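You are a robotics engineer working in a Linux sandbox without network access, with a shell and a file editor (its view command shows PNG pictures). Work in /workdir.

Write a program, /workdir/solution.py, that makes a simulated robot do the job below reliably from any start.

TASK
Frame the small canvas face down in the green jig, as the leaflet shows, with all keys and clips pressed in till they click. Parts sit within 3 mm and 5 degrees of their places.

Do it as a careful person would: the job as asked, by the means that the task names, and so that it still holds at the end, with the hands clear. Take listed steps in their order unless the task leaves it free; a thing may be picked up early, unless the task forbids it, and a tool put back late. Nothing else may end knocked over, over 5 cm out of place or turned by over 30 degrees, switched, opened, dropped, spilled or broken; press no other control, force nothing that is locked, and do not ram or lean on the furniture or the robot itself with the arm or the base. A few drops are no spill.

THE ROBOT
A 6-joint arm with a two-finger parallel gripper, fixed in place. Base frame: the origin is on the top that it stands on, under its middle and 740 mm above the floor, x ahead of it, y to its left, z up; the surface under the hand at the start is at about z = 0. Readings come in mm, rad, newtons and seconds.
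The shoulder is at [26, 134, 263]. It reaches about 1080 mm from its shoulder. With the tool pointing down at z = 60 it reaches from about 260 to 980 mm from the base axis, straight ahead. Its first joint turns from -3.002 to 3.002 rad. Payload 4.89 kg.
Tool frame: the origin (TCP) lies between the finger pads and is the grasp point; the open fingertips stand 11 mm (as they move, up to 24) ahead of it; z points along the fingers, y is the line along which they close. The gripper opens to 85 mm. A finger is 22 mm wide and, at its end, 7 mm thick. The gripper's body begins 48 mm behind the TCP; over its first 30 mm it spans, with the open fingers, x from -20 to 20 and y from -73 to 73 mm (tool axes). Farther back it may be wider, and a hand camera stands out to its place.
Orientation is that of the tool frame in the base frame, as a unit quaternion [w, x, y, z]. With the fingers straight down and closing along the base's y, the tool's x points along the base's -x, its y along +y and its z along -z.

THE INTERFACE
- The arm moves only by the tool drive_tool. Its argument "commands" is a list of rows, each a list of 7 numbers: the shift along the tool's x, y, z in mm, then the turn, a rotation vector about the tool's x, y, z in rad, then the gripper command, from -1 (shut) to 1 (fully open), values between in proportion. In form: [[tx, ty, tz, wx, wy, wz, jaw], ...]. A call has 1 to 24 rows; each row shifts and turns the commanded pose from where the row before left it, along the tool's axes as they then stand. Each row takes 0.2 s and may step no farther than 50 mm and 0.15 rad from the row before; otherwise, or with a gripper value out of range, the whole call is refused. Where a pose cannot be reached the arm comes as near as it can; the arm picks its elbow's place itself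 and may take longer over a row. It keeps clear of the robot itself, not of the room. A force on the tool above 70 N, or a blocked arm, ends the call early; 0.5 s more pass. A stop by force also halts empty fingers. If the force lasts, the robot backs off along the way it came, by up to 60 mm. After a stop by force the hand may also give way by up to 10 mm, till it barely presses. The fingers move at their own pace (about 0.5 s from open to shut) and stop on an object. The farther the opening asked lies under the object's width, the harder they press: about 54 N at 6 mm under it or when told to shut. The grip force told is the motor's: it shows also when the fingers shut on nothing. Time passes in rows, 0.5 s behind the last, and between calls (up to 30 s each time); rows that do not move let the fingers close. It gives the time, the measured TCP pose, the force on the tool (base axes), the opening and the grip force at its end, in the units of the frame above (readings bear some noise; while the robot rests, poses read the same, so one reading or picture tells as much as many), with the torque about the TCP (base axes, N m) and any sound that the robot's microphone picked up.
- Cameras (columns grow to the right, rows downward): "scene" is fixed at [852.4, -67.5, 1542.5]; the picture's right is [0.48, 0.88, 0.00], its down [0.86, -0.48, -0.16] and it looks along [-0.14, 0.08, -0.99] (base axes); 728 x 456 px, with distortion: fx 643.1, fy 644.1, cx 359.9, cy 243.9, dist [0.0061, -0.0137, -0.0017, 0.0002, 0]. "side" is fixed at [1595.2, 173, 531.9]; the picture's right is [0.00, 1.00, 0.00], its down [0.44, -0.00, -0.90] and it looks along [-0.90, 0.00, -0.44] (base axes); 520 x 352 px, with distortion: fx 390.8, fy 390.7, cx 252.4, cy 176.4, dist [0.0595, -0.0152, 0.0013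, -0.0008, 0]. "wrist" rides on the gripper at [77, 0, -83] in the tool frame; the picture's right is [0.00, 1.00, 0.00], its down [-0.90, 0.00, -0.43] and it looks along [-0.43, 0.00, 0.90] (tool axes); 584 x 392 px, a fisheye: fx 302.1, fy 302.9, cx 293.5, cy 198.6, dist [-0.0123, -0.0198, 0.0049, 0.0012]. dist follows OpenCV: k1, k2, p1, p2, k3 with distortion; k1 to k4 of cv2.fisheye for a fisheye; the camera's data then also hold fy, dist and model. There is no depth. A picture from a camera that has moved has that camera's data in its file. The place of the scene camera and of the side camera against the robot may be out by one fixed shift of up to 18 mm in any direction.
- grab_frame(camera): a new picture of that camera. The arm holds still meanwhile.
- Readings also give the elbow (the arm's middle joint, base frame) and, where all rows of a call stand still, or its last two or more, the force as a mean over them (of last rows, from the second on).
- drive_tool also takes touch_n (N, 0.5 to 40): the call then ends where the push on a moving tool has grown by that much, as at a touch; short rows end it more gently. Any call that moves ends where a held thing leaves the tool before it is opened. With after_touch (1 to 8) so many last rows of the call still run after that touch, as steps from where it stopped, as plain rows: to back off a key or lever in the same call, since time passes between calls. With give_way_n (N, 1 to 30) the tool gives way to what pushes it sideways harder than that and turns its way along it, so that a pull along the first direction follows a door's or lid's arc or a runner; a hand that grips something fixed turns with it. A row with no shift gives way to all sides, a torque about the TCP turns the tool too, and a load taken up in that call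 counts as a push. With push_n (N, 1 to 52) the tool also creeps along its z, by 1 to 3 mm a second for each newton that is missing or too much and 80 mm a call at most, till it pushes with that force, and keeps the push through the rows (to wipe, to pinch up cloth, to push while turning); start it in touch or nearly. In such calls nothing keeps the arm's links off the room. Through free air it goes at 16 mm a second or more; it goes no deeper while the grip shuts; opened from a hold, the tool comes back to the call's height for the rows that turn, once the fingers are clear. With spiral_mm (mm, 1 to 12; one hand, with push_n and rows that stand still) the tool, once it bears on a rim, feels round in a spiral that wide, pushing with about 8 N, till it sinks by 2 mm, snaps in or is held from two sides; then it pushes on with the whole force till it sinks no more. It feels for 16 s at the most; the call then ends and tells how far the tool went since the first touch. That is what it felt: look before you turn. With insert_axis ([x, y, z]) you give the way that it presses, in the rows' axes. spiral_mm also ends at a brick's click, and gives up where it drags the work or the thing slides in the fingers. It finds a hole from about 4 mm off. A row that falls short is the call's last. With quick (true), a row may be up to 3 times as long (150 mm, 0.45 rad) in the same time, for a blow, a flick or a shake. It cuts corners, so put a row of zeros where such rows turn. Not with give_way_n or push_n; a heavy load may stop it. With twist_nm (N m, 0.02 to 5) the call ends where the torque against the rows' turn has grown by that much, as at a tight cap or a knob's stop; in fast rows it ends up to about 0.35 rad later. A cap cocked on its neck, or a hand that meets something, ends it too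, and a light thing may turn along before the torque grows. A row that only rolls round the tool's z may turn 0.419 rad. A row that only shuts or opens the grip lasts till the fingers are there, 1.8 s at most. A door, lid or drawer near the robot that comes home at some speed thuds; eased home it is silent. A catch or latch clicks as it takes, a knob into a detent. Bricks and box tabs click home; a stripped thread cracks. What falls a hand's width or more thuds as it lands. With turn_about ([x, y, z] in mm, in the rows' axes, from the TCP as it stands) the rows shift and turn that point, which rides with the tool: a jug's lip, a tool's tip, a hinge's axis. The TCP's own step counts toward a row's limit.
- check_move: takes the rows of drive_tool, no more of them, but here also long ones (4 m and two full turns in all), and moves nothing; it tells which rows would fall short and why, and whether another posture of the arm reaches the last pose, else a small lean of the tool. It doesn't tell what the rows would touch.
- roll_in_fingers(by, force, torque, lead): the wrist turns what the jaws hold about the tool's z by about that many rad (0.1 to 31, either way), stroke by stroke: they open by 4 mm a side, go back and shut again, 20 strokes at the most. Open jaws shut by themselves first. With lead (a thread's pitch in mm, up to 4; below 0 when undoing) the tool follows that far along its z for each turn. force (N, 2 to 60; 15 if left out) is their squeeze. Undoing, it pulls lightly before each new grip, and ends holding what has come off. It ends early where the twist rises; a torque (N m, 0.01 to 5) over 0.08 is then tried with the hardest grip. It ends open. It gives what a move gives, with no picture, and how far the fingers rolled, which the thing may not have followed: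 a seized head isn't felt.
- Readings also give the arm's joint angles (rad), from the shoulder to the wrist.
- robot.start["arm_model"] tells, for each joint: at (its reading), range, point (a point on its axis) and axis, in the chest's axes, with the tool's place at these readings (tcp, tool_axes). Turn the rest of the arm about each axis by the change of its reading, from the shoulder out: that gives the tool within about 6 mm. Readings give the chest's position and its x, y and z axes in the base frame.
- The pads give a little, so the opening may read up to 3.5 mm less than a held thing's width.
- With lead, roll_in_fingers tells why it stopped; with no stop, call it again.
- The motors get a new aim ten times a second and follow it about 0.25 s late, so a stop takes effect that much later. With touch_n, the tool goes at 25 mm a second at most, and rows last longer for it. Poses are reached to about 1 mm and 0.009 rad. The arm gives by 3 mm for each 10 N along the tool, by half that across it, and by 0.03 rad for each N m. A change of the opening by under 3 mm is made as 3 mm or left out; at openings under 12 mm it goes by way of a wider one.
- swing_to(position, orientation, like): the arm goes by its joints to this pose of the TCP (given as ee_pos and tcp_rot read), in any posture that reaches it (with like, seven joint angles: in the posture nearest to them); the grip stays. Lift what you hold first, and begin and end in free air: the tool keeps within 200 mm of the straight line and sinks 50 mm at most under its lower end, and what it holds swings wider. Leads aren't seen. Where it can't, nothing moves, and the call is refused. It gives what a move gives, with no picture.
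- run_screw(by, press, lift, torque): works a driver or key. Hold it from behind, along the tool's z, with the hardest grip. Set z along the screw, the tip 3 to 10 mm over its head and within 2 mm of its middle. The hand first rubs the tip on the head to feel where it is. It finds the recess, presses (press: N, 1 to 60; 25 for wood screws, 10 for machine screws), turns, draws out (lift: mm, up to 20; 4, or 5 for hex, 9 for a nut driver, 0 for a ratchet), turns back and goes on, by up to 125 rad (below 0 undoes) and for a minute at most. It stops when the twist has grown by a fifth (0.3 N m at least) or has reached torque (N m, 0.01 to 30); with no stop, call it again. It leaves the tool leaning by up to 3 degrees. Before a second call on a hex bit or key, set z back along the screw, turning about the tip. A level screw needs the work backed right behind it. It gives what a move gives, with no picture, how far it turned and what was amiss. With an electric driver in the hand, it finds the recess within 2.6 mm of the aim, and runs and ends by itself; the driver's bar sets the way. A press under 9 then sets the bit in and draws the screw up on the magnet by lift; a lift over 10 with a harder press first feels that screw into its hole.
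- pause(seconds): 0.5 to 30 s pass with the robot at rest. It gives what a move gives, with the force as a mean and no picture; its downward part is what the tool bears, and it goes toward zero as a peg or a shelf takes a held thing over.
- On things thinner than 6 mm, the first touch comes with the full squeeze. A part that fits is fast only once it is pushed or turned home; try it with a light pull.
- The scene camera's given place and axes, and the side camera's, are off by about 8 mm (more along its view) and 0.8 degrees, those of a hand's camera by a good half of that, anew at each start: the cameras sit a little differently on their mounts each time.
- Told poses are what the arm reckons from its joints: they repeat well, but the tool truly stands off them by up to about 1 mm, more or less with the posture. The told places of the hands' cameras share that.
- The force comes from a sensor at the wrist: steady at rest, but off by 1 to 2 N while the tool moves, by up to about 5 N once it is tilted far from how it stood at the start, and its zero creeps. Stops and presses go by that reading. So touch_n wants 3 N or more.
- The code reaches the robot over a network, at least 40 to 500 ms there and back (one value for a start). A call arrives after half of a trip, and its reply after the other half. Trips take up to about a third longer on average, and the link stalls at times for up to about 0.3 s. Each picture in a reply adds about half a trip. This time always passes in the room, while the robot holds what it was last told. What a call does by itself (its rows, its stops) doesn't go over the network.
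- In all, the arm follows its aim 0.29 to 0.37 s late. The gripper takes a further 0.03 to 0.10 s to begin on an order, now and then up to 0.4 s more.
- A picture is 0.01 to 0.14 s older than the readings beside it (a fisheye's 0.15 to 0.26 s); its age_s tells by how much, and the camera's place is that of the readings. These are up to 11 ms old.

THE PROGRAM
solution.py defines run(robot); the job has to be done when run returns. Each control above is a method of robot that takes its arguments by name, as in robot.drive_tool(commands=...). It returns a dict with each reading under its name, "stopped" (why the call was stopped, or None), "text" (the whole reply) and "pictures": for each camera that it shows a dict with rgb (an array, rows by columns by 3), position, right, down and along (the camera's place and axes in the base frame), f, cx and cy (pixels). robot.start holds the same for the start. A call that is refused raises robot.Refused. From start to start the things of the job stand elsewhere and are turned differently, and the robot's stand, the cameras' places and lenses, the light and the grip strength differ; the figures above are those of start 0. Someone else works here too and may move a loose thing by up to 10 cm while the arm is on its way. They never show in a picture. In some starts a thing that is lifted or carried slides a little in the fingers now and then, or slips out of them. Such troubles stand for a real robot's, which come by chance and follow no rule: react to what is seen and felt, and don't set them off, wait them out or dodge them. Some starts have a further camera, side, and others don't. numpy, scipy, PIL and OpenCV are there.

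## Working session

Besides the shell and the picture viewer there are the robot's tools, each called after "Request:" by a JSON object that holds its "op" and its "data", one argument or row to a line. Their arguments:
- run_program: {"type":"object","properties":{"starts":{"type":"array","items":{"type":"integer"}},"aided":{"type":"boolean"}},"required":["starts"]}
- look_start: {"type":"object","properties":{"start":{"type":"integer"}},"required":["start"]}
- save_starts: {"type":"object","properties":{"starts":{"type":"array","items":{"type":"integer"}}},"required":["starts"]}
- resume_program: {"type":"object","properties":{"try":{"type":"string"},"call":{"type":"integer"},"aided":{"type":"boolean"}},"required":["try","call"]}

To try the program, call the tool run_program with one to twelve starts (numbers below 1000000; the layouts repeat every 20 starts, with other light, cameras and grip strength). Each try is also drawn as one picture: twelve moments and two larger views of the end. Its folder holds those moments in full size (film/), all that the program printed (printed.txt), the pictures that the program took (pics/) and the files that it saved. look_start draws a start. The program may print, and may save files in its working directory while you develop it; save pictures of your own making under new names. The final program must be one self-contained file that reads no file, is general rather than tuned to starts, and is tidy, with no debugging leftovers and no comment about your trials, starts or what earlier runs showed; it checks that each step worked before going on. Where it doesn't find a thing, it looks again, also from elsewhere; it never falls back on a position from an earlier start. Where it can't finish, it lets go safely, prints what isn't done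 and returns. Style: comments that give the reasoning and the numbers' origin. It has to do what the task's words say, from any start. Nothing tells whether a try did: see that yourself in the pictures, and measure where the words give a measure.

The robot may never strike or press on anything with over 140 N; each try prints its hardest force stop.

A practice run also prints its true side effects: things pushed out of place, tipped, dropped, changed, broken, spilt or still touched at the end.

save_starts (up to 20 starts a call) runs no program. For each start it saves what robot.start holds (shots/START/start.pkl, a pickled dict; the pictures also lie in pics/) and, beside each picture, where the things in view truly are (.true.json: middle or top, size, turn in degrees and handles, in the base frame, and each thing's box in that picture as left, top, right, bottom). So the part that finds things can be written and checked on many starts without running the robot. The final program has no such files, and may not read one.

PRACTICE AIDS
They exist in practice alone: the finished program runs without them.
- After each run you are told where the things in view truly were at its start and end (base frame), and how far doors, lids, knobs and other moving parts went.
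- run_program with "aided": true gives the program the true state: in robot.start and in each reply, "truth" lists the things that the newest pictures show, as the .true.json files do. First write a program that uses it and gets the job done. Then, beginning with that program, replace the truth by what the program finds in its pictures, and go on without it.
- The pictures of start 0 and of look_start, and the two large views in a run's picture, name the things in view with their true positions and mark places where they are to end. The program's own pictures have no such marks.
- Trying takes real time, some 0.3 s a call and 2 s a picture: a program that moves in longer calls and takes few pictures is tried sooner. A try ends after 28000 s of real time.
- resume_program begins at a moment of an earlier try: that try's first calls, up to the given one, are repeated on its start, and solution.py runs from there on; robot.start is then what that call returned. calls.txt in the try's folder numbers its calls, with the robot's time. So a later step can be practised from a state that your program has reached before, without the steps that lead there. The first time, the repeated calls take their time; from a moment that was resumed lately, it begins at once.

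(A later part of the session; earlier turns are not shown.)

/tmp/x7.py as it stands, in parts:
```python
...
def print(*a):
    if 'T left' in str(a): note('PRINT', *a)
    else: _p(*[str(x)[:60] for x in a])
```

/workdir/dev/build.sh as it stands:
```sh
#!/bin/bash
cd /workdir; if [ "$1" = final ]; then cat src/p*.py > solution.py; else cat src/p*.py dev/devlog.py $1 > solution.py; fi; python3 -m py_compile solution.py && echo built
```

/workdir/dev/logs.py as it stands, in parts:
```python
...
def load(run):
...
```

Request:
{"op": "run_program", "data": {
  "starts": [162,163,164,165,166,168,169,170,172,173]
}}

```text
start 162: the program ran to its end; ended at 1521 s after 1072 calls; force stops 1, the hardest at 70 N; side effects: none; picture: runs/080_start162/film.png
truly, at the start (base frame, mm): long frame moulding middle [396.0, -88.0, 12.0], turned 139.0 degrees; short frame moulding middle [273.0, -205.0, 12.0], turned -44.0 degrees; long frame moulding middle [306.0, -115.0, 12.0], turned -42.0 degrees; short frame moulding middle [252.0, -322.0, 12.0], turned -46.0 degrees; small canvas middle [864.0, 338.0, 9.0], turned 139.0 degrees; dovetail key middle [703.0, 279.0, 8.0], turned -150.0 degrees; canvas clip middle [523.0, 416.0, 7.0], turned -67.0 degrees; dovetail key middle [857.0, 163.0, 8.0], turned -45.0 degrees; canvas clip middle [546.0, 543.0, 7.0], turned 34.0 degrees; dovetail key middle [458.0, 228.0, 8.0], turned 167.0 degrees; canvas clip middle [772.0, 594.0, 7.0], turned 73.0 degrees; dovetail key middle [558.0, 455.0, 8.0], turned -53.0 degrees; canvas clip middle [596.0, 342.0, 7.0], turned 177.0 degrees; clip holder middle [693.0, 453.0, 8.0], turned 45.0 degrees; leaflet middle [279.0, 229.0, 133.0], turned 54.0 degrees
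truly, at the end (base frame, mm): long frame moulding middle [488.0, 148.0, 24.0], turned -135.0 degrees; short frame moulding middle [467.0, -21.0, 24.0], turned -45.0 degrees; long frame moulding middle [636.0, 0.0, 24.0], turned 45.0 degrees; short frame moulding middle [657.0, 169.0, 24.0], turned 135.0 degrees; small canvas middle [562.0, 75.0, 27.0], turned 45.0 degrees; dovetail key middle [736.0, 95.0, 28.0], turned -135.0 degrees; canvas clip middle [494.0, 142.0, 37.0], turned -133.0 degrees; dovetail key middle [583.0, 248.0, 28.0], turned -45.0 degrees; canvas clip middle [630.0, 6.0, 37.0], turned 45.0 degrees; dovetail key middle [541.0, -100.0, 28.0], turned 135.0 degrees; canvas clip middle [473.0, -15.0, 37.0], turned -45.0 degrees; dovetail key middle [388.0, 53.0, 28.0], turned -136.0 degrees; canvas clip middle [651.0, 163.0, 37.0], turned 135.0 degrees; leaflet middle [277.0, 231.0, 133.0], turned 54.0 degrees; clip holder middle [693.0, 453.0, 8.0], turned 45.0 degrees
trying again: stopped in row 1: the force on the tool passed its limit at 70 N (the readings are from after the stop); the commanded pose is now the measured one
trying again: stopped in row 10: the held thing left the tool; the commanded pose is now the measured one
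trying again: a canvas did not go into its place
trying again: there is no better place for the leaflet
trying again: there is no better place for the leaflet
the canvas is framed

start 163: the program ran to its end; ended at 1454 s after 1062 calls; force stops 0; side effects: none; picture: runs/080_start163/film.png
truly, at the start (base frame, mm): long frame moulding middle [409.0, -15.0, 12.0], turned 137.0 degrees; short frame moulding middle [318.0, -176.0, 12.0], turned 132.0 degrees; long frame moulding middle [323.0, -67.0, 12.0], turned -49.0 degrees; short frame moulding middle [231.0, -244.0, 12.0], turned -58.0 degrees; small canvas middle [865.0, 347.0, 9.0], turned 44.0 degrees; dovetail key middle [492.0, 309.0, 8.0], turned 71.0 degrees; canvas clip middle [455.0, 497.0, 7.0], turned 23.0 degrees; dovetail key middle [551.0, 406.0, 8.0], turned -131.0 degrees; canvas clip middle [796.0, 489.0, 7.0], turned -42.0 degrees; dovetail key middle [684.0, 315.0, 8.0], turned 42.0 degrees; canvas clip middle [612.0, 654.0, 7.0], turned 99.0 degrees; dovetail key middle [837.0, 634.0, 8.0], turned -113.0 degrees; canvas clip middle [927.0, 541.0, 7.0], turned -34.0 degrees; leaflet middle [297.0, 334.0, 133.0], turned 48.0 degrees; clip holder middle [693.0, 523.0, 8.0], turned 45.0 degrees
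truly, at the end (base frame, mm): long frame moulding middle [488.0, 220.0, 24.0], turned -135.0 degrees; short frame moulding middle [467.0, 51.0, 24.0], turned -45.0 degrees; long frame moulding middle [636.0, 71.0, 24.0], turned 45.0 degrees; short frame moulding middle [658.0, 241.0, 24.0], turned 135.0 degrees; small canvas middle [562.0, 145.0, 27.0], turned 45.0 degrees; dovetail key middle [736.0, 166.0, 28.0], turned 45.0 degrees; canvas clip middle [494.0, 214.0, 37.0], turned -135.0 degrees; dovetail key middle [584.0, 319.0, 28.0], turned 135.0 degrees; canvas clip middle [630.0, 77.0, 37.0], turned 44.0 degrees; dovetail key middle [541.0, -29.0, 28.0], turned -45.0 degrees; canvas clip middle [651.0, 235.0, 37.0], turned 134.0 degrees; dovetail key middle [388.0, 125.0, 28.0], turned -135.0 degrees; canvas clip middle [473.0, 57.0, 37.0], turned -45.0 degrees; leaflet middle [296.0, 335.0, 133.0], turned 48.0 degrees
trying again: stopped in row 7: the held thing left the tool; the commanded pose is now the measured one
trying again: a short moulding did not go into its place
the canvas is framed

start 164: the program ran to its end; ended at 1538 s after 972 calls; force stops 0; side effects: none; picture: runs/080_start164/film.png
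truly, at the start (base frame, mm): long frame moulding middle [397.0, 1.0, 12.0], turned 134.0 degrees; short frame moulding middle [295.0, -144.0, 12.0], turned 133.0 degrees; long frame moulding middle [349.0, -76.0, 12.0], turned -41.0 degrees; short frame moulding middle [278.0, -290.0, 12.0], turned -32.0 degrees; small canvas middle [917.0, 339.0, 9.0], turned -145.0 degrees; dovetail key middle [653.0, 364.0, 8.0], turned -10.0 degrees; canvas clip middle [500.0, 469.0, 7.0], turned 49.0 degrees; dovetail key middle [842.0, 476.0, 8.0], turned -50.0 degrees; canvas clip middle [707.0, 645.0, 7.0], turned -108.0 degrees; dovetail key middle [888.0, 545.0, 8.0], turned 97.0 degrees; canvas clip middle [811.0, 193.0, 7.0], turned 69.0 degrees; dovetail key middle [505.0, 575.0, 8.0], turned 30.0 degrees; canvas clip middle [765.0, 409.0, 7.0], turned -133.0 degrees; leaflet middle [297.0, 297.0, 133.0], turned 41.0 degrees; proof sheet middle [35.0, 672.0, 160.0], its own corners [[214.0, 703.0, 160.0], [66.0, 851.0, 160.0], [-144.0, 641.0, 160.0], [4.0, 493.0, 160.0]], 100% lying open
truly, at the end (base frame, mm): long frame moulding middle [671.0, 35.0, 24.0], turned 45.0 degrees; short frame moulding middle [503.0, 14.0, 24.0], turned -45.0 degrees; long frame moulding middle [523.0, 183.0, 24.0], turned -135.0 degrees; short frame moulding middle [693.0, 205.0, 24.0], turned 135.0 degrees; small canvas middle [596.0, 110.0, 27.0], turned 45.0 degrees; dovetail key middle [619.0, 283.0, 28.0], turned -46.0 degrees; canvas clip middle [508.0, 20.0, 37.0], turned -44.0 degrees; dovetail key middle [771.0, 131.0, 28.0], turned 45.0 degrees; canvas clip middle [665.0, 42.0, 37.0], turned 44.0 degrees; dovetail key middle [423.0, 88.0, 28.0], turned 45.0 degrees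; canvas clip middle [686.0, 199.0, 37.0], turned 134.0 degrees; dovetail key middle [576.0, -65.0, 28.0], turned -44.0 degrees; canvas clip middle [529.0, 177.0, 37.0], turned -134.0 degrees; leaflet middle [296.0, 300.0, 133.0], turned 41.0 degrees
trying again: a long moulding was not where it had been
the canvas is framed

start 165: the program ran to its end; ended at 1262 s after 855 calls; force stops 0; side effects: none; picture: runs/080_start165/film.png
truly, at the start (base frame, mm): long frame moulding middle [418.0, -32.0, 12.0], turned -43.0 degrees; short frame moulding middle [366.0, -205.0, 12.0], turned 141.0 degrees; long frame moulding middle [402.0, -109.0, 12.0], turned -44.0 degrees; short frame moulding middle [215.0, -228.0, 12.0], turned -40.0 degrees; small canvas middle [917.0, 346.0, 9.0], turned 39.0 degrees; dovetail key middle [494.0, 330.0, 8.0], turned -20.0 degrees; canvas clip middle [762.0, 434.0, 7.0], turned -97.0 degrees; dovetail key middle [715.0, 293.0, 8.0], turned 30.0 degrees; canvas clip middle [597.0, 450.0, 7.0], turned 140.0 degrees; dovetail key middle [545.0, 588.0, 8.0], turned -75.0 degrees; canvas clip middle [566.0, 529.0, 7.0], turned -126.0 degrees; dovetail key middle [694.0, 334.0, 8.0], turned 135.0 degrees; canvas clip middle [788.0, 644.0, 7.0], turned -57.0 degrees; leaflet middle [337.0, 370.0, 133.0], turned 45.0 degrees
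truly, at the end (base frame, mm): long frame moulding middle [672.0, 36.0, 24.0], turned 45.0 degrees; short frame moulding middle [693.0, 205.0, 24.0], turned 135.0 degrees; long frame moulding middle [524.0, 184.0, 24.0], turned -135.0 degrees; short frame moulding middle [503.0, 15.0, 24.0], turned -45.0 degrees; small canvas middle [598.0, 111.0, 27.0], turned -135.0 degrees; dovetail key middle [576.0, -64.0, 28.0], turned -45.0 degrees; canvas clip middle [530.0, 178.0, 37.0], turned -133.0 degrees; dovetail key middle [772.0, 131.0, 28.0], turned 46.0 degrees; canvas clip middle [666.0, 42.0, 37.0], turned 45.0 degrees; dovetail key middle [424.0, 89.0, 28.0], turned -135.0 degrees; canvas clip middle [687.0, 199.0, 37.0], turned 134.0 degrees; dovetail key middle [619.0, 284.0, 28.0], turned 135.0 degrees; canvas clip middle [509.0, 21.0, 37.0], turned -45.0 degrees; leaflet middle [336.0, 373.0, 133.0], turned 45.0 degrees; clip holder middle [728.0, 488.0, 8.0], turned 45.0 degrees
the canvas is framed

start 166: the program ran to its end; ended at 1359 s after 872 calls; force stops 0; side effects: none; picture: runs/080_start166/film.png
truly, at the start (base frame, mm): long frame moulding middle [292.0, 162.0, 12.0], turned -178.0 degrees; short frame moulding middle [379.0, 12.0, 12.0], turned -179.0 degrees; long frame moulding middle [339.0, 84.0, 12.0], turned -4.0 degrees; short frame moulding middle [389.0, -88.0, 12.0], turned 17.0 degrees; small canvas middle [430.0, 815.0, 9.0], turned -66.0 degrees; dovetail key middle [512.0, 633.0, 8.0], turned -28.0 degrees; canvas clip middle [434.0, 635.0, 7.0], turned -68.0 degrees; dovetail key middle [331.0, 621.0, 8.0], turned 121.0 degrees; canvas clip middle [237.0, 875.0, 7.0], turned -157.0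 degrees; dovetail key middle [20.0, 736.0, 8.0], turned 114.0 degrees; canvas clip middle [141.0, 499.0, 7.0], turned 57.0 degrees; dovetail key middle [241.0, 665.0, 8.0], turned -160.0 degrees; canvas clip middle [267.0, 721.0, 7.0], turned -75.0 degrees; leaflet middle [-24.0, 400.0, 133.0], turned 90.0 degrees
truly, at the end (base frame, mm): long frame moulding middle [241.0, 400.0, 24.0], turned -90.0 degrees; short frame moulding middle [346.0, 535.0, 24.0], turned 180.0 degrees; long frame moulding middle [450.0, 400.0, 24.0], turned 90.0 degrees; short frame moulding middle [346.0, 266.0, 24.0], turned 0.0 degrees; small canvas middle [346.0, 401.0, 27.0], turned 90.0 degrees; dovetail key middle [238.0, 538.0, 28.0], turned 0.0 degrees; canvas clip middle [442.0, 400.0, 37.0], turned 90.0 degrees; dovetail key middle [237.0, 262.0, 28.0], turned 90.0 degrees; canvas clip middle [346.0, 274.0, 37.0], turned -1.0 degrees; dovetail key middle [454.0, 538.0, 28.0], turned 90.0 degrees; canvas clip middle [346.0, 526.0, 37.0], turned -179.0 degrees; dovetail key middle [454.0, 262.0, 28.0], turned 180.0 degrees; canvas clip middle [249.0, 400.0, 37.0], turned -90.0 degrees; leaflet middle [-25.0, 400.0, 133.0], turned 90.0 degrees; clip holder middle [170.0, 760.0, 8.0], turned 90.0 degrees
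trying again: the jaws did not close on a clip as they should
trying again: a clip was not where it had been
the canvas is framed

start 168: the program ran to its end; ended at 1260 s after 901 calls; force stops 0; side effects: none; picture: runs/080_start168/film.png
truly, at the start (base frame, mm): long frame moulding middle [458.0, -78.0, 12.0], turned 139.0 degrees; short frame moulding middle [324.0, -170.0, 12.0], turned 135.0 degrees; long frame moulding middle [373.0, -101.0, 12.0], turned -47.0 degrees; short frame moulding middle [258.0, -190.0, 12.0], turned 135.0 degrees; small canvas middle [949.0, 349.0, 9.0], turned -134.0 degrees; dovetail key middle [564.0, 381.0, 8.0], turned -139.0 degrees; canvas clip middle [840.0, 450.0, 7.0], turned -178.0 degrees; dovetail key middle [848.0, 92.0, 8.0], turned 33.0 degrees; canvas clip middle [568.0, 531.0, 7.0], turned 95.0 degrees; dovetail key middle [852.0, 221.0, 8.0], turned -155.0 degrees; canvas clip middle [699.0, 353.0, 7.0], turned -19.0 degrees; dovetail key middle [870.0, 568.0, 8.0], turned 118.0 degrees; canvas clip middle [636.0, 612.0, 7.0], turned -162.0 degrees; leaflet middle [315.0, 259.0, 133.0], turned 49.0 degrees
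truly, at the end (base frame, mm): long frame moulding middle [523.0, 184.0, 24.0], turned -135.0 degrees; short frame moulding middle [692.0, 205.0, 24.0], turned 135.0 degrees; long frame moulding middle [671.0, 36.0, 24.0], turned 45.0 degrees; short frame moulding middle [502.0, 15.0, 24.0], turned -45.0 degrees; small canvas middle [597.0, 110.0, 27.0], turned -135.0 degrees; dovetail key middle [618.0, 284.0, 28.0], turned 135.0 degrees; canvas clip middle [529.0, 178.0, 37.0], turned -135.0 degrees; dovetail key middle [771.0, 131.0, 28.0], turned 46.0 degrees; canvas clip middle [508.0, 21.0, 37.0], turned -45.0 degrees; dovetail key middle [576.0, -64.0, 28.0], turned 135.0 degrees; canvas clip middle [665.0, 43.0, 37.0], turned 43.0 degrees; dovetail key middle [423.0, 89.0, 28.0], turned 45.0 degrees; canvas clip middle [686.0, 200.0, 37.0], turned 134.0 degrees; leaflet middle [313.0, 262.0, 133.0], turned 49.0 degrees
the canvas is framed

start 169: the program ran to its end; ended at 1468 s after 983 calls; force stops 0; side effects: none; picture: runs/080_start169/film.png
truly, at the start (base frame, mm): long frame moulding middle [323.0, 272.0, 12.0], turned -10.0 degrees; short frame moulding middle [352.0, 109.0, 12.0], turned 180.0 degrees; long frame moulding middle [377.0, 184.0, 12.0], turned 2.0 degrees; short frame moulding middle [393.0, 43.0, 12.0], turned 4.0 degrees; small canvas middle [465.0, 872.0, 9.0], turned -89.0 degrees; dovetail key middle [291.0, 965.0, 8.0], turned 119.0 degrees; canvas clip middle [176.0, 461.0, 7.0], turned 30.0 degrees; dovetail key middle [234.0, 748.0, 8.0], turned 12.0 degrees; canvas clip middle [-17.0, 777.0, 7.0], turned 113.0 degrees; dovetail key middle [290.0, 804.0, 8.0], turned 73.0 degrees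; canvas clip middle [71.0, 694.0, 7.0], turned 67.0 degrees; dovetail key middle [277.0, 900.0, 8.0], turned -75.0 degrees; canvas clip middle [98.0, 755.0, 7.0], turned -10.0 degrees; leaflet middle [8.0, 430.0, 133.0], turned 97.0 degrees
truly, at the end (base frame, mm): long frame moulding middle [450.0, 500.0, 24.0], turned 90.0 degrees; short frame moulding middle [346.0, 635.0, 24.0], turned 180.0 degrees; long frame moulding middle [241.0, 500.0, 24.0], turned -90.0 degrees; short frame moulding middle [345.0, 366.0, 24.0], turned 0.0 degrees; small canvas middle [344.0, 500.0, 27.0], turned -90.0 degrees; dovetail key middle [237.0, 362.0, 28.0], turned 90.0 degrees; canvas clip middle [442.0, 500.0, 37.0], turned 91.0 degrees; dovetail key middle [238.0, 638.0, 28.0], turned 0.0 degrees; canvas clip middle [346.0, 374.0, 37.0], turned -2.0 degrees; dovetail key middle [453.0, 362.0, 28.0], turned 0.0 degrees; canvas clip middle [345.0, 626.0, 37.0], turned 180.0 degrees; dovetail key middle [454.0, 638.0, 28.0], turned -90.0 degrees; canvas clip middle [249.0, 500.0, 37.0], turned -89.0 degrees; leaflet middle [2.0, 428.0, 133.0], turned 96.0 degrees
trying again: stopped in row 11: the held thing left the tool; the commanded pose is now the measured one
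trying again: a clip was not where it had been
the canvas is framed

start 170: the program ran to its end; ended at 1383 s after 842 calls; force stops 0; side effects: none; picture: runs/080_start170/film.png
truly, at the start (base frame, mm): long frame moulding middle [369.0, 240.0, 12.0], turned 51.0 degrees; short frame moulding middle [289.0, -138.0, 12.0], turned 133.0 degrees; long frame moulding middle [310.0, -18.0, 12.0], turned -57.0 degrees; short frame moulding middle [249.0, -217.0, 12.0], turned -41.0 degrees; small canvas middle [870.0, 380.0, 9.0], turned -132.0 degrees; dovetail key middle [774.0, 237.0, 8.0], turned -179.0 degrees; canvas clip middle [861.0, 606.0, 7.0], turned -4.0 degrees; dovetail key middle [502.0, 389.0, 8.0], turned -122.0 degrees; canvas clip middle [705.0, 640.0, 7.0], turned -41.0 degrees; dovetail key middle [759.0, 499.0, 8.0], turned 124.0 degrees; canvas clip middle [675.0, 396.0, 7.0], turned -92.0 degrees; dovetail key middle [549.0, 493.0, 8.0], turned -57.0 degrees; canvas clip middle [733.0, 441.0, 7.0], turned -138.0 degrees; leaflet middle [280.0, 373.0, 133.0], turned 44.0 degrees; proof sheet middle [0.0, 707.0, 160.0], its own corners [[179.0, 738.0, 160.0], [31.0, 886.0, 160.0], [-179.0, 676.0, 160.0], [-31.0, 528.0, 160.0]], 100% lying open
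truly, at the end (base frame, mm): long frame moulding middle [637.0, 72.0, 24.0], turned 45.0 degrees; short frame moulding middle [467.0, 50.0, 24.0], turned -45.0 degrees; long frame moulding middle [488.0, 219.0, 24.0], turned -135.0 degrees; short frame moulding middle [657.0, 241.0, 24.0], turned 135.0 degrees; small canvas middle [561.0, 145.0, 27.0], turned -135.0 degrees; dovetail key middle [583.0, 320.0, 28.0], turned 135.0 degrees; canvas clip middle [473.0, 55.0, 37.0], turned -46.0 degrees; dovetail key middle [541.0, -29.0, 28.0], turned 135.0 degrees; canvas clip middle [651.0, 235.0, 37.0], turned 135.0 degrees; dovetail key middle [388.0, 124.0, 28.0], turned 45.0 degrees; canvas clip middle [630.0, 77.0, 37.0], turned 46.0 degrees; dovetail key middle [736.0, 167.0, 28.0], turned -135.0 degrees; canvas clip middle [494.0, 213.0, 37.0], turned -134.0 degrees; leaflet middle [280.0, 373.0, 133.0], turned 44.0 degrees; clip holder middle [693.0, 523.0, 8.0], turned 45.0 degrees
the canvas is framed

start 172: the program ran to its end; ended at 1211 s after 897 calls; force stops 0; side effects: none; picture: runs/080_start172/film.png
truly, at the start (base frame, mm): long frame moulding middle [350.0, 160.0, 12.0], turned 179.0 degrees; short frame moulding middle [391.0, 12.0, 12.0], turned -179.0 degrees; long frame moulding middle [321.0, 94.0, 12.0], turned 2.0 degrees; short frame moulding middle [418.0, -68.0, 12.0], turned -1.0 degrees; small canvas middle [426.0, 749.0, 9.0], turned 90.0 degrees; dovetail key middle [275.0, 779.0, 8.0], turned -113.0 degrees; canvas clip middle [127.0, 443.0, 7.0], turned 154.0 degrees; dovetail key middle [267.0, 670.0, 8.0], turned -61.0 degrees; canvas clip middle [58.0, 892.0, 7.0], turned 76.0 degrees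; dovetail key middle [93.0, 716.0, 8.0], turned 96.0 degrees; canvas clip middle [267.0, 586.0, 9.0], turned 70.0 degrees; dovetail key middle [121.0, 561.0, 8.0], turned -150.0 degrees; canvas clip middle [27.0, 685.0, 7.0], turned 128.0 degrees; leaflet middle [-14.0, 410.0, 133.0], turned 91.0 degrees
truly, at the end (base frame, mm): long frame moulding middle [240.0, 400.0, 24.0], turned -90.0 degrees; short frame moulding middle [345.0, 535.0, 24.0], turned 180.0 degrees; long frame moulding middle [450.0, 400.0, 24.0], turned 90.0 degrees; short frame moulding middle [345.0, 265.0, 24.0], turned 0.0 degrees; small canvas middle [344.0, 400.0, 27.0], turned 90.0 degrees; dovetail key middle [237.0, 262.0, 28.0], turned -90.0 degrees; canvas clip middle [441.0, 400.0, 37.0], turned 90.0 degrees; dovetail key middle [454.0, 538.0, 28.0], turned -90.0 degrees; canvas clip middle [345.0, 526.0, 37.0], turned -179.0 degrees; dovetail key middle [453.0, 262.0, 28.0], turned 0.0 degrees; canvas clip middle [345.0, 274.0, 37.0], turned -2.0 degrees; dovetail key middle [237.0, 538.0, 28.0], turned 180.0 degrees; canvas clip middle [249.0, 400.0, 37.0], turned -90.0 degrees; leaflet middle [-17.0, 410.0, 133.0], turned 90.0 degrees; clip holder middle [170.0, 760.0, 8.0], turned 90.0 degrees
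trying again: a clip was not where it had been
the canvas is framed

start 173: the program ran to its end; ended at 1385 s after 982 calls; force stops 0; side effects: none; picture: runs/080_start173/film.png
truly, at the start (base frame, mm): long frame moulding middle [462.0, -80.0, 12.0], turned 131.0 degrees; short frame moulding middle [350.0, -198.0, 12.0], turned 132.0 degrees; long frame moulding middle [398.0, -130.0, 12.0], turned -45.0 degrees; short frame moulding middle [271.0, -259.0, 12.0], turned 130.0 degrees; small canvas middle [867.0, 304.0, 9.0], turned -42.0 degrees; dovetail key middle [686.0, 368.0, 8.0], turned 55.0 degrees; canvas clip middle [636.0, 650.0, 7.0], turned 11.0 degrees; dovetail key middle [666.0, 535.0, 8.0], turned 84.0 degrees; canvas clip middle [559.0, 305.0, 7.0], turned -41.0 degrees; dovetail key middle [970.0, 490.0, 8.0], turned 59.0 degrees; canvas clip middle [613.0, 479.0, 7.0], turned -46.0 degrees; dovetail key middle [879.0, 529.0, 8.0], turned 126.0 degrees; canvas clip middle [600.0, 350.0, 7.0], turned -172.0 degrees; leaflet middle [373.0, 331.0, 133.0], turned 46.0 degrees; clip holder middle [728.0, 488.0, 8.0], turned 45.0 degrees
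truly, at the end (base frame, mm): long frame moulding middle [524.0, 184.0, 24.0], turned -135.0 degrees; short frame moulding middle [693.0, 205.0, 24.0], turned 135.0 degrees; long frame moulding middle [672.0, 35.0, 24.0], turned 45.0 degrees; short frame moulding middle [503.0, 14.0, 24.0], turned -45.0 degrees; small canvas middle [597.0, 109.0, 27.0], turned -135.0 degrees; dovetail key middle [577.0, -65.0, 28.0], turned -45.0 degrees; canvas clip middle [530.0, 178.0, 37.0], turned -134.0 degrees; dovetail key middle [619.0, 284.0, 28.0], turned -45.0 degrees; canvas clip middle [687.0, 199.0, 37.0], turned 135.0 degrees; dovetail key middle [424.0, 88.0, 28.0], turned 45.0 degrees; canvas clip middle [665.0, 41.0, 37.0], turned 46.0 degrees; dovetail key middle [771.0, 131.0, 28.0], turned 45.0 degrees; canvas clip middle [508.0, 20.0, 37.0], turned -43.0 degrees; leaflet middle [371.0, 332.0, 133.0], turned 46.0 degrees
the canvas is framed
```

```bash
cd /workdir && dev/build.sh
```

```text
built
```

Request:
{"op": "run_program", "data": {
  "starts": [162]
}}

```text
start 162: the program ran to its end; ended at 1411 s after 1035 calls; force stops 0; side effects: none; picture: runs/081_start162/film.png
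truly, at the start (base frame, mm): long frame moulding middle [396.0, -88.0, 12.0], turned 139.0 degrees; short frame moulding middle [273.0, -205.0, 12.0], turned -44.0 degrees; long frame moulding middle [306.0, -115.0, 12.0], turned -42.0 degrees; short frame moulding middle [252.0, -322.0, 12.0], turned -46.0 degrees; small canvas middle [864.0, 338.0, 9.0], turned 139.0 degrees; dovetail key middle [703.0, 279.0, 8.0], turned -150.0 degrees; canvas clip middle [523.0, 416.0, 7.0], turned -67.0 degrees; dovetail key middle [857.0, 163.0, 8.0], turned -45.0 degrees; canvas clip middle [546.0, 543.0, 7.0], turned 34.0 degrees; dovetail key middle [458.0, 228.0, 8.0], turned 167.0 degrees; canvas clip middle [772.0, 594.0, 7.0], turned 73.0 degrees; dovetail key middle [558.0, 455.0, 8.0], turned -53.0 degrees; canvas clip middle [596.0, 342.0, 7.0], turned 177.0 degrees; clip holder middle [693.0, 453.0, 8.0], turned 45.0 degrees; leaflet middle [279.0, 229.0, 133.0], turned 54.0 degrees
truly, at the end (base frame, mm): long frame moulding middle [488.0, 148.0, 24.0], turned -135.0 degrees; short frame moulding middle [467.0, -22.0, 24.0], turned -45.0 degrees; long frame moulding middle [636.0, 0.0, 24.0], turned 45.0 degrees; short frame moulding middle [658.0, 169.0, 24.0], turned 135.0 degrees; small canvas middle [562.0, 73.0, 27.0], turned 45.0 degrees; dovetail key middle [736.0, 95.0, 28.0], turned -135.0 degrees; canvas clip middle [494.0, 142.0, 37.0], turned -135.0 degrees; dovetail key middle [584.0, 248.0, 28.0], turned -45.0 degrees; canvas clip middle [630.0, 6.0, 37.0], turned 46.0 degrees; dovetail key middle [541.0, -101.0, 28.0], turned 135.0 degrees; canvas clip middle [473.0, -15.0, 37.0], turned -43.0 degrees; dovetail key middle [388.0, 53.0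, 28.0], turned -135.0 degrees; canvas clip middle [651.0, 163.0, 37.0], turned 135.0 degrees; leaflet middle [277.0, 231.0, 133.0], turned 54.0 degrees; clip holder middle [693.0, 453.0, 8.0], turned 45.0 degrees
[c131 p23] trying again: a long moulding was not where it had been
[c155 p25] trying again: stopped in row 5: the held thing left the tool; the commanded pose is now the measured one
[c860 p84] trying again: there is no better place for the leaflet
[c872 p87] trying again: there is no better place for the leaflet
[c1035 p104] the canvas is framed
[c1035 p104] robot 1410 s, real 1697 s, cpu 131 s
```

```bash
cd /workdir && dev/build.sh final && cmp solution.py /tmp/final_080.py && python3 - <<'E'
import json,glob,os,numpy as np
calls=[l.split() for l in open('runs/080_start162/calls.txt')]
t=[0]+[float(c[1]) for c in calls]
prev=0
for f in sorted(glob.glob('runs/080_start162/pics/*_wrist.json'),key=lambda f:int(os.path.basename(f).split('_')[0])):
    n=int(os.path.basename(f).split('_')[0]); d=json.load(open(f))
    if 85<n<640:
        seq=' '.join(('c' if calls[k-1][3]=='check_move' else f"{t[k]-t[k-1]:.1f}") for k in range(prev+1,n))
        print(n,int(t[n]),np.round(d['position']).astype(int).tolist(),'|',seq[:150])
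    prev=n
E
```

```text
built
116 176 [497, 149, 367] | c 5.3 3.3 1.4 3.5 3.5 1.1 1.9 1.3 c 3.9 0.9 0.1 c 2.5 0.9 0.1 c 4.1 4.1 3.9 1.0 0.1 c c c c c c c 3.9 3.9
121 182 [350, -109, 339] | 0.1 c 1.9 1.0
128 193 [244, -257, 339] | 5.0 c 2.6 0.9 0.1 1.0
140 209 [271, 62, 334] | 0.9 0.9 0.9 2.3 1.1 0.9 0.9 0.9 0.9 1.2 c
145 212 [396, -88, 332] | 0.9 0.1 1.0 0.9
151 221 [342, -34, 141] | 0.9 1.0 1.7 1.5 1.5
168 244 [429, 101, 159] | 1.7 1.3 1.5 1.1 0.9 1.1 1.4 1.1 c 2.3 0.9 0.1 c 2.5 0.9 0.1
191 271 [562, 73, 346] | c 3.9 1.0 0.1 1.0 0.9 0.9 2.3 0.9 0.9 1.0 0.9 0.9 1.7 c 4.7 0.9 0.1 1.0 0.9 0.9 0.9
196 279 [306, -114, 331] | 1.7 1.5 1.5 2.1
201 285 [269, -86, 160] | 1.3 1.3 1.1 1.3
216 304 [609, -40, 179] | c 2.4 1.1 1.5 c 1.7 0.9 0.1 c 1.3 1.0 0.0 3.2 c
241 331 [544, -82, 340] | 1.0 0.0 1.0 0.9 0.9 1.2 0.9 2.7 1.1 0.9 0.9 0.9 0.9 1.7 c 2.5 0.9 0.1 1.0 0.9 0.9 0.9 0.9 1.7
246 339 [592, -55, 351] | 1.5 2.2 1.7 1.3
251 345 [519, -78, 168] | 1.1 0.9 1.1 1.3
268 366 [584, -63, 157] | c 1.9 0.9 0.1 c 3.5 0.9 0.1 2.3 c 4.1 0.9 0.1 1.0 0.9 0.9
290 399 [563, 75, 346] | 0.9 2.3 1.1 1.7 c 4.7 4.5 0.9 0.1 1.0 0.9 0.9 0.9 0.9 1.7 1.6 1.5 2.1 1.9 1.3 1.5
295 404 [251, -320, 331] | 0.9 1.6 1.3 1.1
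300 415 [197, -270, 141] | 2.1 0.9 0.1 c
314 439 [719, 120, 163] | 4.1 3.9 0.9 0.1 2.9 c 3.9 3.7 0.9 0.1 1.0 0.9 0.9
336 467 [562, 75, 346] | 0.9 2.3 1.1 1.0 0.9 0.9 0.9 1.7 c 3.2 1.0 0.0 1.0 1.0 0.9 0.9 0.9 1.7 1.7 1.7 2.4
343 476 [273, -203, 331] | 1.3 1.3 1.1 0.9 1.8 1.3
350 486 [233, -171, 140] | c 2.5 0.9 0.1 c 2.6
366 504 [425, 10, 158] | 0.1 1.8 c 3.3 0.9 0.1 1.1 2.0 1.1 0.9 1.0 1.1 c 3.5 0.9
388 534 [564, 76, 346] | 1.2 0.9 0.9 2.5 2.5 3.2 1.5 1.3 1.3 c 1.5 0.9 0.9 0.9 2.6 1.3 1.4 1.5 c 2.1 0.9
393 546 [857, 163, 184] | 2.4 c 4.4 4.1
398 551 [858, 239, 136] | 0.1 1.0 0.9 1.9
408 563 [586, 326, 177] | 1.0 0.9 0.9 0.9 1.1 c 4.1 1.0 0.1
431 595 [460, 228, 184] | 1.0 0.9 0.9 2.5 2.5 3.5 1.1 1.4 1.1 c 1.5 0.9 0.9 0.9 0.9 0.9 2.5 1.3 1.3 1.3 1.5 c
438 605 [501, 163, 134] | 0.9 0.1 2.2 c 4.9 0.9
451 617 [542, -175, 178] | 1.0 1.0 0.9 0.9 0.9 1.9 1.1 0.9 0.9 1.0 0.9 1.1
479 658 [704, 279, 183] | 2.9 0.9 0.1 1.3 0.9 0.9 0.9 0.9 3.1 1.1 1.3 1.3 c 1.5 0.9 2.3 1.3 1.3 1.5 c 3.1 0.9 0.1 3.5 c 3.7 3.7
484 663 [630, 299, 135] | 0.0 1.1 0.9 0.9
500 689 [660, 95, 177] | 0.9 2.1 1.1 0.9 1.1 c 5.6 0.9 0.1 1.2 0.9 2.6 1.5 4.4 1.1
521 714 [557, 456, 182] | 1.1 c 1.8 0.9 0.9 0.9 1.0 0.9 2.9 1.2 1.4 1.5 1.5 c 2.2 0.9 0.1 c 2.7 0.9
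527 723 [636, 446, 135] | 2.6 c 3.7 0.9 0.1
541 740 [391, -23, 178] | 0.9 2.1 1.1 0.9 0.9 0.9 1.0 1.1 c 4.9 1.0 0.1 1.0
566 808 [562, 74, 346] | 0.9 0.9 0.9 2.1 4.5 1.7 11.7 1.5 c 1.9 0.9 0.2 1.0 0.9 3.3 2.3 17.2 1.4 1.1 c 4.9 0.9 0.1 1.0
570 812 [864, 339, 330] | 0.9 0.9 0.9
575 819 [798, 264, 115] | 1.1 1.3 1.3 c
589 835 [492, 146, 141] | 1.0 0.1 c 2.3 0.9 0.1 4.4 c 2.3 1.0 0.0 1.1 0.9
603 852 [491, 146, 143] | 0.9 0.9 2.2 1.1 0.9 0.9 0.9 0.9 1.1 c 5.1 0.9 0.1
615 869 [707, 213, 111] | 0.9 0.9 4.7 1.1 1.3 1.4 c 1.7 0.9 0.1 c
628 887 [563, 75, 345] | 0.9 0.1 2.6 c 3.5 3.3 0.9 0.2 1.1 0.9 2.3 1.1
632 897 [775, 287, 336] | c 4.4 4.3
637 901 [721, 227, 136] | 0.1 1.2 0.9 0.9
```

```bash
cd /workdir && python3 - <<'E'
import json,glob,os,numpy as np
calls=[l.split() for l in open('runs/080_start162/calls.txt')]
t=[0]+[float(c[1]) for c in calls]
fs=sorted(glob.glob('runs/080_start162/pics/*_wrist.json'),key=lambda f:int(os.path.basename(f).split('_')[0]))[1:]
gs=[int(c[0]) for c in calls if c[3]=='grab_frame']
print(len(fs),len(gs))
prev=0
for f,n in zip(fs,gs):
    d=json.load(open(f))
    if 120<n<290:
        seq=' '.join(('c' if calls[k-1][3]=='check_move' else f"{t[k]-t[k-1]:.1f}") for k in range(prev+1,n))
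        print(n,os.path.basename(f)[:3],int(t[n]),np.round(d['position']).astype(int).tolist(),'|',seq[:150])
    prev=n
E
```

```text
111 111
121 145 182 [396, -88, 332] | c 1.9 1.0
126 151 191 [342, -34, 141] | 5.0 c 2.6 0.9
142 168 210 [429, 101, 159] | 1.0 0.9 0.9 0.9 0.9 2.3 1.1 0.9 0.9 0.9 0.9 1.2 c 4.5 0.9
163 191 235 [562, 73, 346] | 1.0 0.9 0.9 0.9 1.0 1.7 1.5 1.5 2.1 1.7 1.3 1.5 1.1 0.9 1.1 1.4 1.1 c 2.3 0.9
167 196 240 [306, -114, 331] | c 2.5 0.9
172 201 249 [269, -86, 160] | 3.3 c 3.9 1.0
186 216 266 [609, -40, 179] | 1.0 0.9 0.9 2.3 0.9 0.9 1.0 0.9 0.9 1.7 c 4.7 0.9
209 241 295 [544, -82, 340] | 1.0 0.9 0.9 0.9 1.0 1.7 1.5 1.5 2.1 1.7 1.3 1.3 1.1 1.3 1.2 c 2.4 1.1 1.5 c 1.7 0.9
213 246 299 [592, -55, 351] | c 1.3 1.0
218 251 305 [519, -78, 168] | 3.2 c 1.7 1.0
234 268 323 [584, -63, 157] | 1.0 0.9 0.9 1.2 0.9 2.7 1.1 0.9 0.9 0.9 0.9 1.7 c 2.5 0.9
255 290 348 [563, 75, 346] | 1.0 0.9 0.9 0.9 0.9 1.7 1.5 1.5 2.2 1.7 1.3 1.5 1.1 0.9 1.1 1.3 1.3 c 1.9 0.9
259 295 354 [251, -320, 331] | c 3.5 0.9
264 300 362 [197, -270, 141] | 2.3 c 4.1 0.9
277 314 382 [719, 120, 163] | 1.0 0.9 0.9 1.0 0.9 2.3 1.1 1.7 c 4.7 4.5 0.9
```

```bash
cd /workdir && sed -n 192,204p runs/080_start162/calls.txt | tr '\n' ';' && cat > solution.py <<'E'
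import numpy as np
def run(robot):
    s = robot.start
    print(s['text'][:700])
    for _ in range(2):
        r = robot.pause(seconds=0.5)
        print(r['ee_pos'], r['wrist_force'], r['moment'], r['gripper_width'], r['stopped'])
    robot.grab_frame(camera='wrist')
E
```

```text
192 272.8 s drive_tool;193 274.3 s drive_tool;194 275.8 s drive_tool;195 277.9 s drive_tool;196 279.6 s drive_tool;197 280.9 s drive_tool;198 282.2 s drive_tool;199 283.3 s drive_tool;200 284.6 s drive_tool;201 285.8 s drive_tool;202 287.1 s check_move;203 289.5 s drive_tool;204 290.6 s drive_tool;
```

Request:
{"op": "resume_program", "data": {
  "try": "080_start162",
  "call": 199
}}

```text
start 162: the program ran to its end; ended at 286 s after 3 calls; force stops 0; side effects: frame side2 is still touched; picture: runs/082_start162/film.png
truly, at the start (base frame, mm): long frame moulding middle [396.0, -88.0, 12.0], turned 139.0 degrees; short frame moulding middle [273.0, -205.0, 12.0], turned -44.0 degrees; long frame moulding middle [306.0, -115.0, 12.0], turned -42.0 degrees; short frame moulding middle [252.0, -322.0, 12.0], turned -46.0 degrees; small canvas middle [864.0, 338.0, 9.0], turned 139.0 degrees; dovetail key middle [703.0, 279.0, 8.0], turned -150.0 degrees; canvas clip middle [523.0, 416.0, 7.0], turned -67.0 degrees; dovetail key middle [857.0, 163.0, 8.0], turned -45.0 degrees; canvas clip middle [546.0, 543.0, 7.0], turned 34.0 degrees; dovetail key middle [458.0, 228.0, 8.0], turned 167.0 degrees; canvas clip middle [772.0, 594.0, 7.0], turned 73.0 degrees; dovetail key middle [558.0, 455.0, 8.0], turned -53.0 degrees; canvas clip middle [596.0, 342.0, 7.0], turned 177.0 degrees; clip holder middle [693.0, 453.0, 8.0], turned 45.0 degrees; leaflet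 middle [279.0, 229.0, 133.0], turned 54.0 degrees
truly, at the end (base frame, mm): long frame moulding middle [488.0, 148.0, 24.0], turned -135.0 degrees; short frame moulding middle [273.0, -205.0, 12.0], turned -44.0 degrees; long frame moulding middle [636.0, 0.0, 24.0], turned 45.0 degrees; short frame moulding middle [252.0, -322.0, 12.0], turned -46.0 degrees; small canvas middle [864.0, 338.0, 9.0], turned 139.0 degrees; dovetail key middle [703.0, 279.0, 8.0], turned -150.0 degrees; canvas clip middle [605.0, 485.0, 7.0], turned -66.0 degrees; dovetail key middle [857.0, 163.0, 8.0], turned -45.0 degrees; canvas clip middle [546.0, 543.0, 7.0], turned 34.0 degrees; dovetail key middle [458.0, 228.0, 8.0], turned 167.0 degrees; canvas clip middle [772.0, 594.0, 7.0], turned 73.0 degrees; dovetail key middle [558.0, 455.0, 8.0], turned -53.0 degrees; canvas clip middle [596.0, 342.0, 7.0], turned 177.0 degrees; leaflet middle [324.0, 321.0, 133.0], turned 39.0 degrees
time_s: 283.3
ee_pos: [643.3, 1.6, 47.2]
tcp_rot: [-0.118, -0.38, 0.916, -0.048]
wrist_force: [-2.6, 3.2, 0.8]
moment: [0.08, 0.06, 0.02]
gripper_width: 34.0
gripper_force: 48.3
joint angles: [-0.143, 0.667, 0.0, 1.775, 2.283, 1.775, -0.913]
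elbow: [321.1, -31.0, 597.0]
joints allow a turn about the tool's z of: [3.84, -2.094]
chest position: [-0.0, -0.0, 263.1]
chest axes: [[1.0, 0.0, 0.0], [0.0, 1.0, 0.0], [0.0, 0.0, 1.0]]
[643.3, 1.6, 47.2] [-2.8, 3.1, 0.7] [0.09, 0.02, 0.02] 34.0 None
[643.3, 1.6, 47.2] [-2.7, 2.9, 0.6] [0.1, 0.05, -0.01] 34.0 None
```

Request:
{"op": "resume_program", "data": {
  "try": "080_start162",
  "call": 200
}}

```text
start 162: the program ran to its end; ended at 287 s after 3 calls; force stops 1, the hardest at 70 N; side effects: frame side2 is still touched; picture: runs/083_start162/film.png
truly, at the start (base frame, mm): long frame moulding middle [396.0, -88.0, 12.0], turned 139.0 degrees; short frame moulding middle [273.0, -205.0, 12.0], turned -44.0 degrees; long frame moulding middle [306.0, -115.0, 12.0], turned -42.0 degrees; short frame moulding middle [252.0, -322.0, 12.0], turned -46.0 degrees; small canvas middle [864.0, 338.0, 9.0], turned 139.0 degrees; dovetail key middle [703.0, 279.0, 8.0], turned -150.0 degrees; canvas clip middle [523.0, 416.0, 7.0], turned -67.0 degrees; dovetail key middle [857.0, 163.0, 8.0], turned -45.0 degrees; canvas clip middle [546.0, 543.0, 7.0], turned 34.0 degrees; dovetail key middle [458.0, 228.0, 8.0], turned 167.0 degrees; canvas clip middle [772.0, 594.0, 7.0], turned 73.0 degrees; dovetail key middle [558.0, 455.0, 8.0], turned -53.0 degrees; canvas clip middle [596.0, 342.0, 7.0], turned 177.0 degrees; clip holder middle [693.0, 453.0, 8.0], turned 45.0 degrees; leaflet middle [279.0, 229.0, 133.0], turned 54.0 degrees
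truly, at the end (base frame, mm): long frame moulding middle [488.0, 148.0, 24.0], turned -135.0 degrees; short frame moulding middle [273.0, -205.0, 12.0], turned -44.0 degrees; long frame moulding middle [635.0, 2.0, 25.0], turned 45.0 degrees; short frame moulding middle [252.0, -322.0, 12.0], turned -46.0 degrees; small canvas middle [864.0, 338.0, 9.0], turned 139.0 degrees; dovetail key middle [703.0, 279.0, 8.0], turned -150.0 degrees; canvas clip middle [605.0, 485.0, 7.0], turned -66.0 degrees; dovetail key middle [857.0, 163.0, 8.0], turned -45.0 degrees; canvas clip middle [546.0, 543.0, 7.0], turned 34.0 degrees; dovetail key middle [458.0, 228.0, 8.0], turned 167.0 degrees; canvas clip middle [772.0, 594.0, 7.0], turned 73.0 degrees; dovetail key middle [558.0, 455.0, 8.0], turned -53.0 degrees; canvas clip middle [596.0, 342.0, 7.0], turned 177.0 degrees; leaflet middle [324.0, 321.0, 133.0], turned 39.0 degrees
time_s: 284.6
ee_pos: [642.2, 3.7, 47.3]
tcp_rot: [-0.119, -0.377, 0.917, -0.044]
wrist_force: [-0.4, -0.9, -0.2]
moment: [0.15, -0.07, 0.03]
gripper_width: 34.0
gripper_force: 48.3
joint angles: [-0.143, 0.667, 0.0, 1.773, 2.276, 1.768, -0.908]
elbow: [321.1, -31.0, 597.0]
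joints allow a turn about the tool's z of: [3.84, -2.094]
chest position: [-0.0, -0.0, 263.1]
chest axes: [[1.0, 0.0, 0.0], [0.0, 1.0, 0.0], [0.0, 0.0, 1.0]]
stops so far: 1, the hardest at 70 N
stopped in row 1: the force on the tool passed its limit at 70 N (the readings are from after the stop); the commanded pose is now the measured one
[642.2, 3.6, 46.8] [-0.8, -1.2, -0.4] [0.11, -0.05, 0.0] 34.0 None
[642.2, 3.6, 46.8] [-1.1, -0.9, -0.4] [0.07, -0.09, 0.03] 34.0 None
```

```bash
cd /workdir && dev/build.sh final && cmp solution.py /tmp/final_080.py && echo identical
```

```text
built
identical
```

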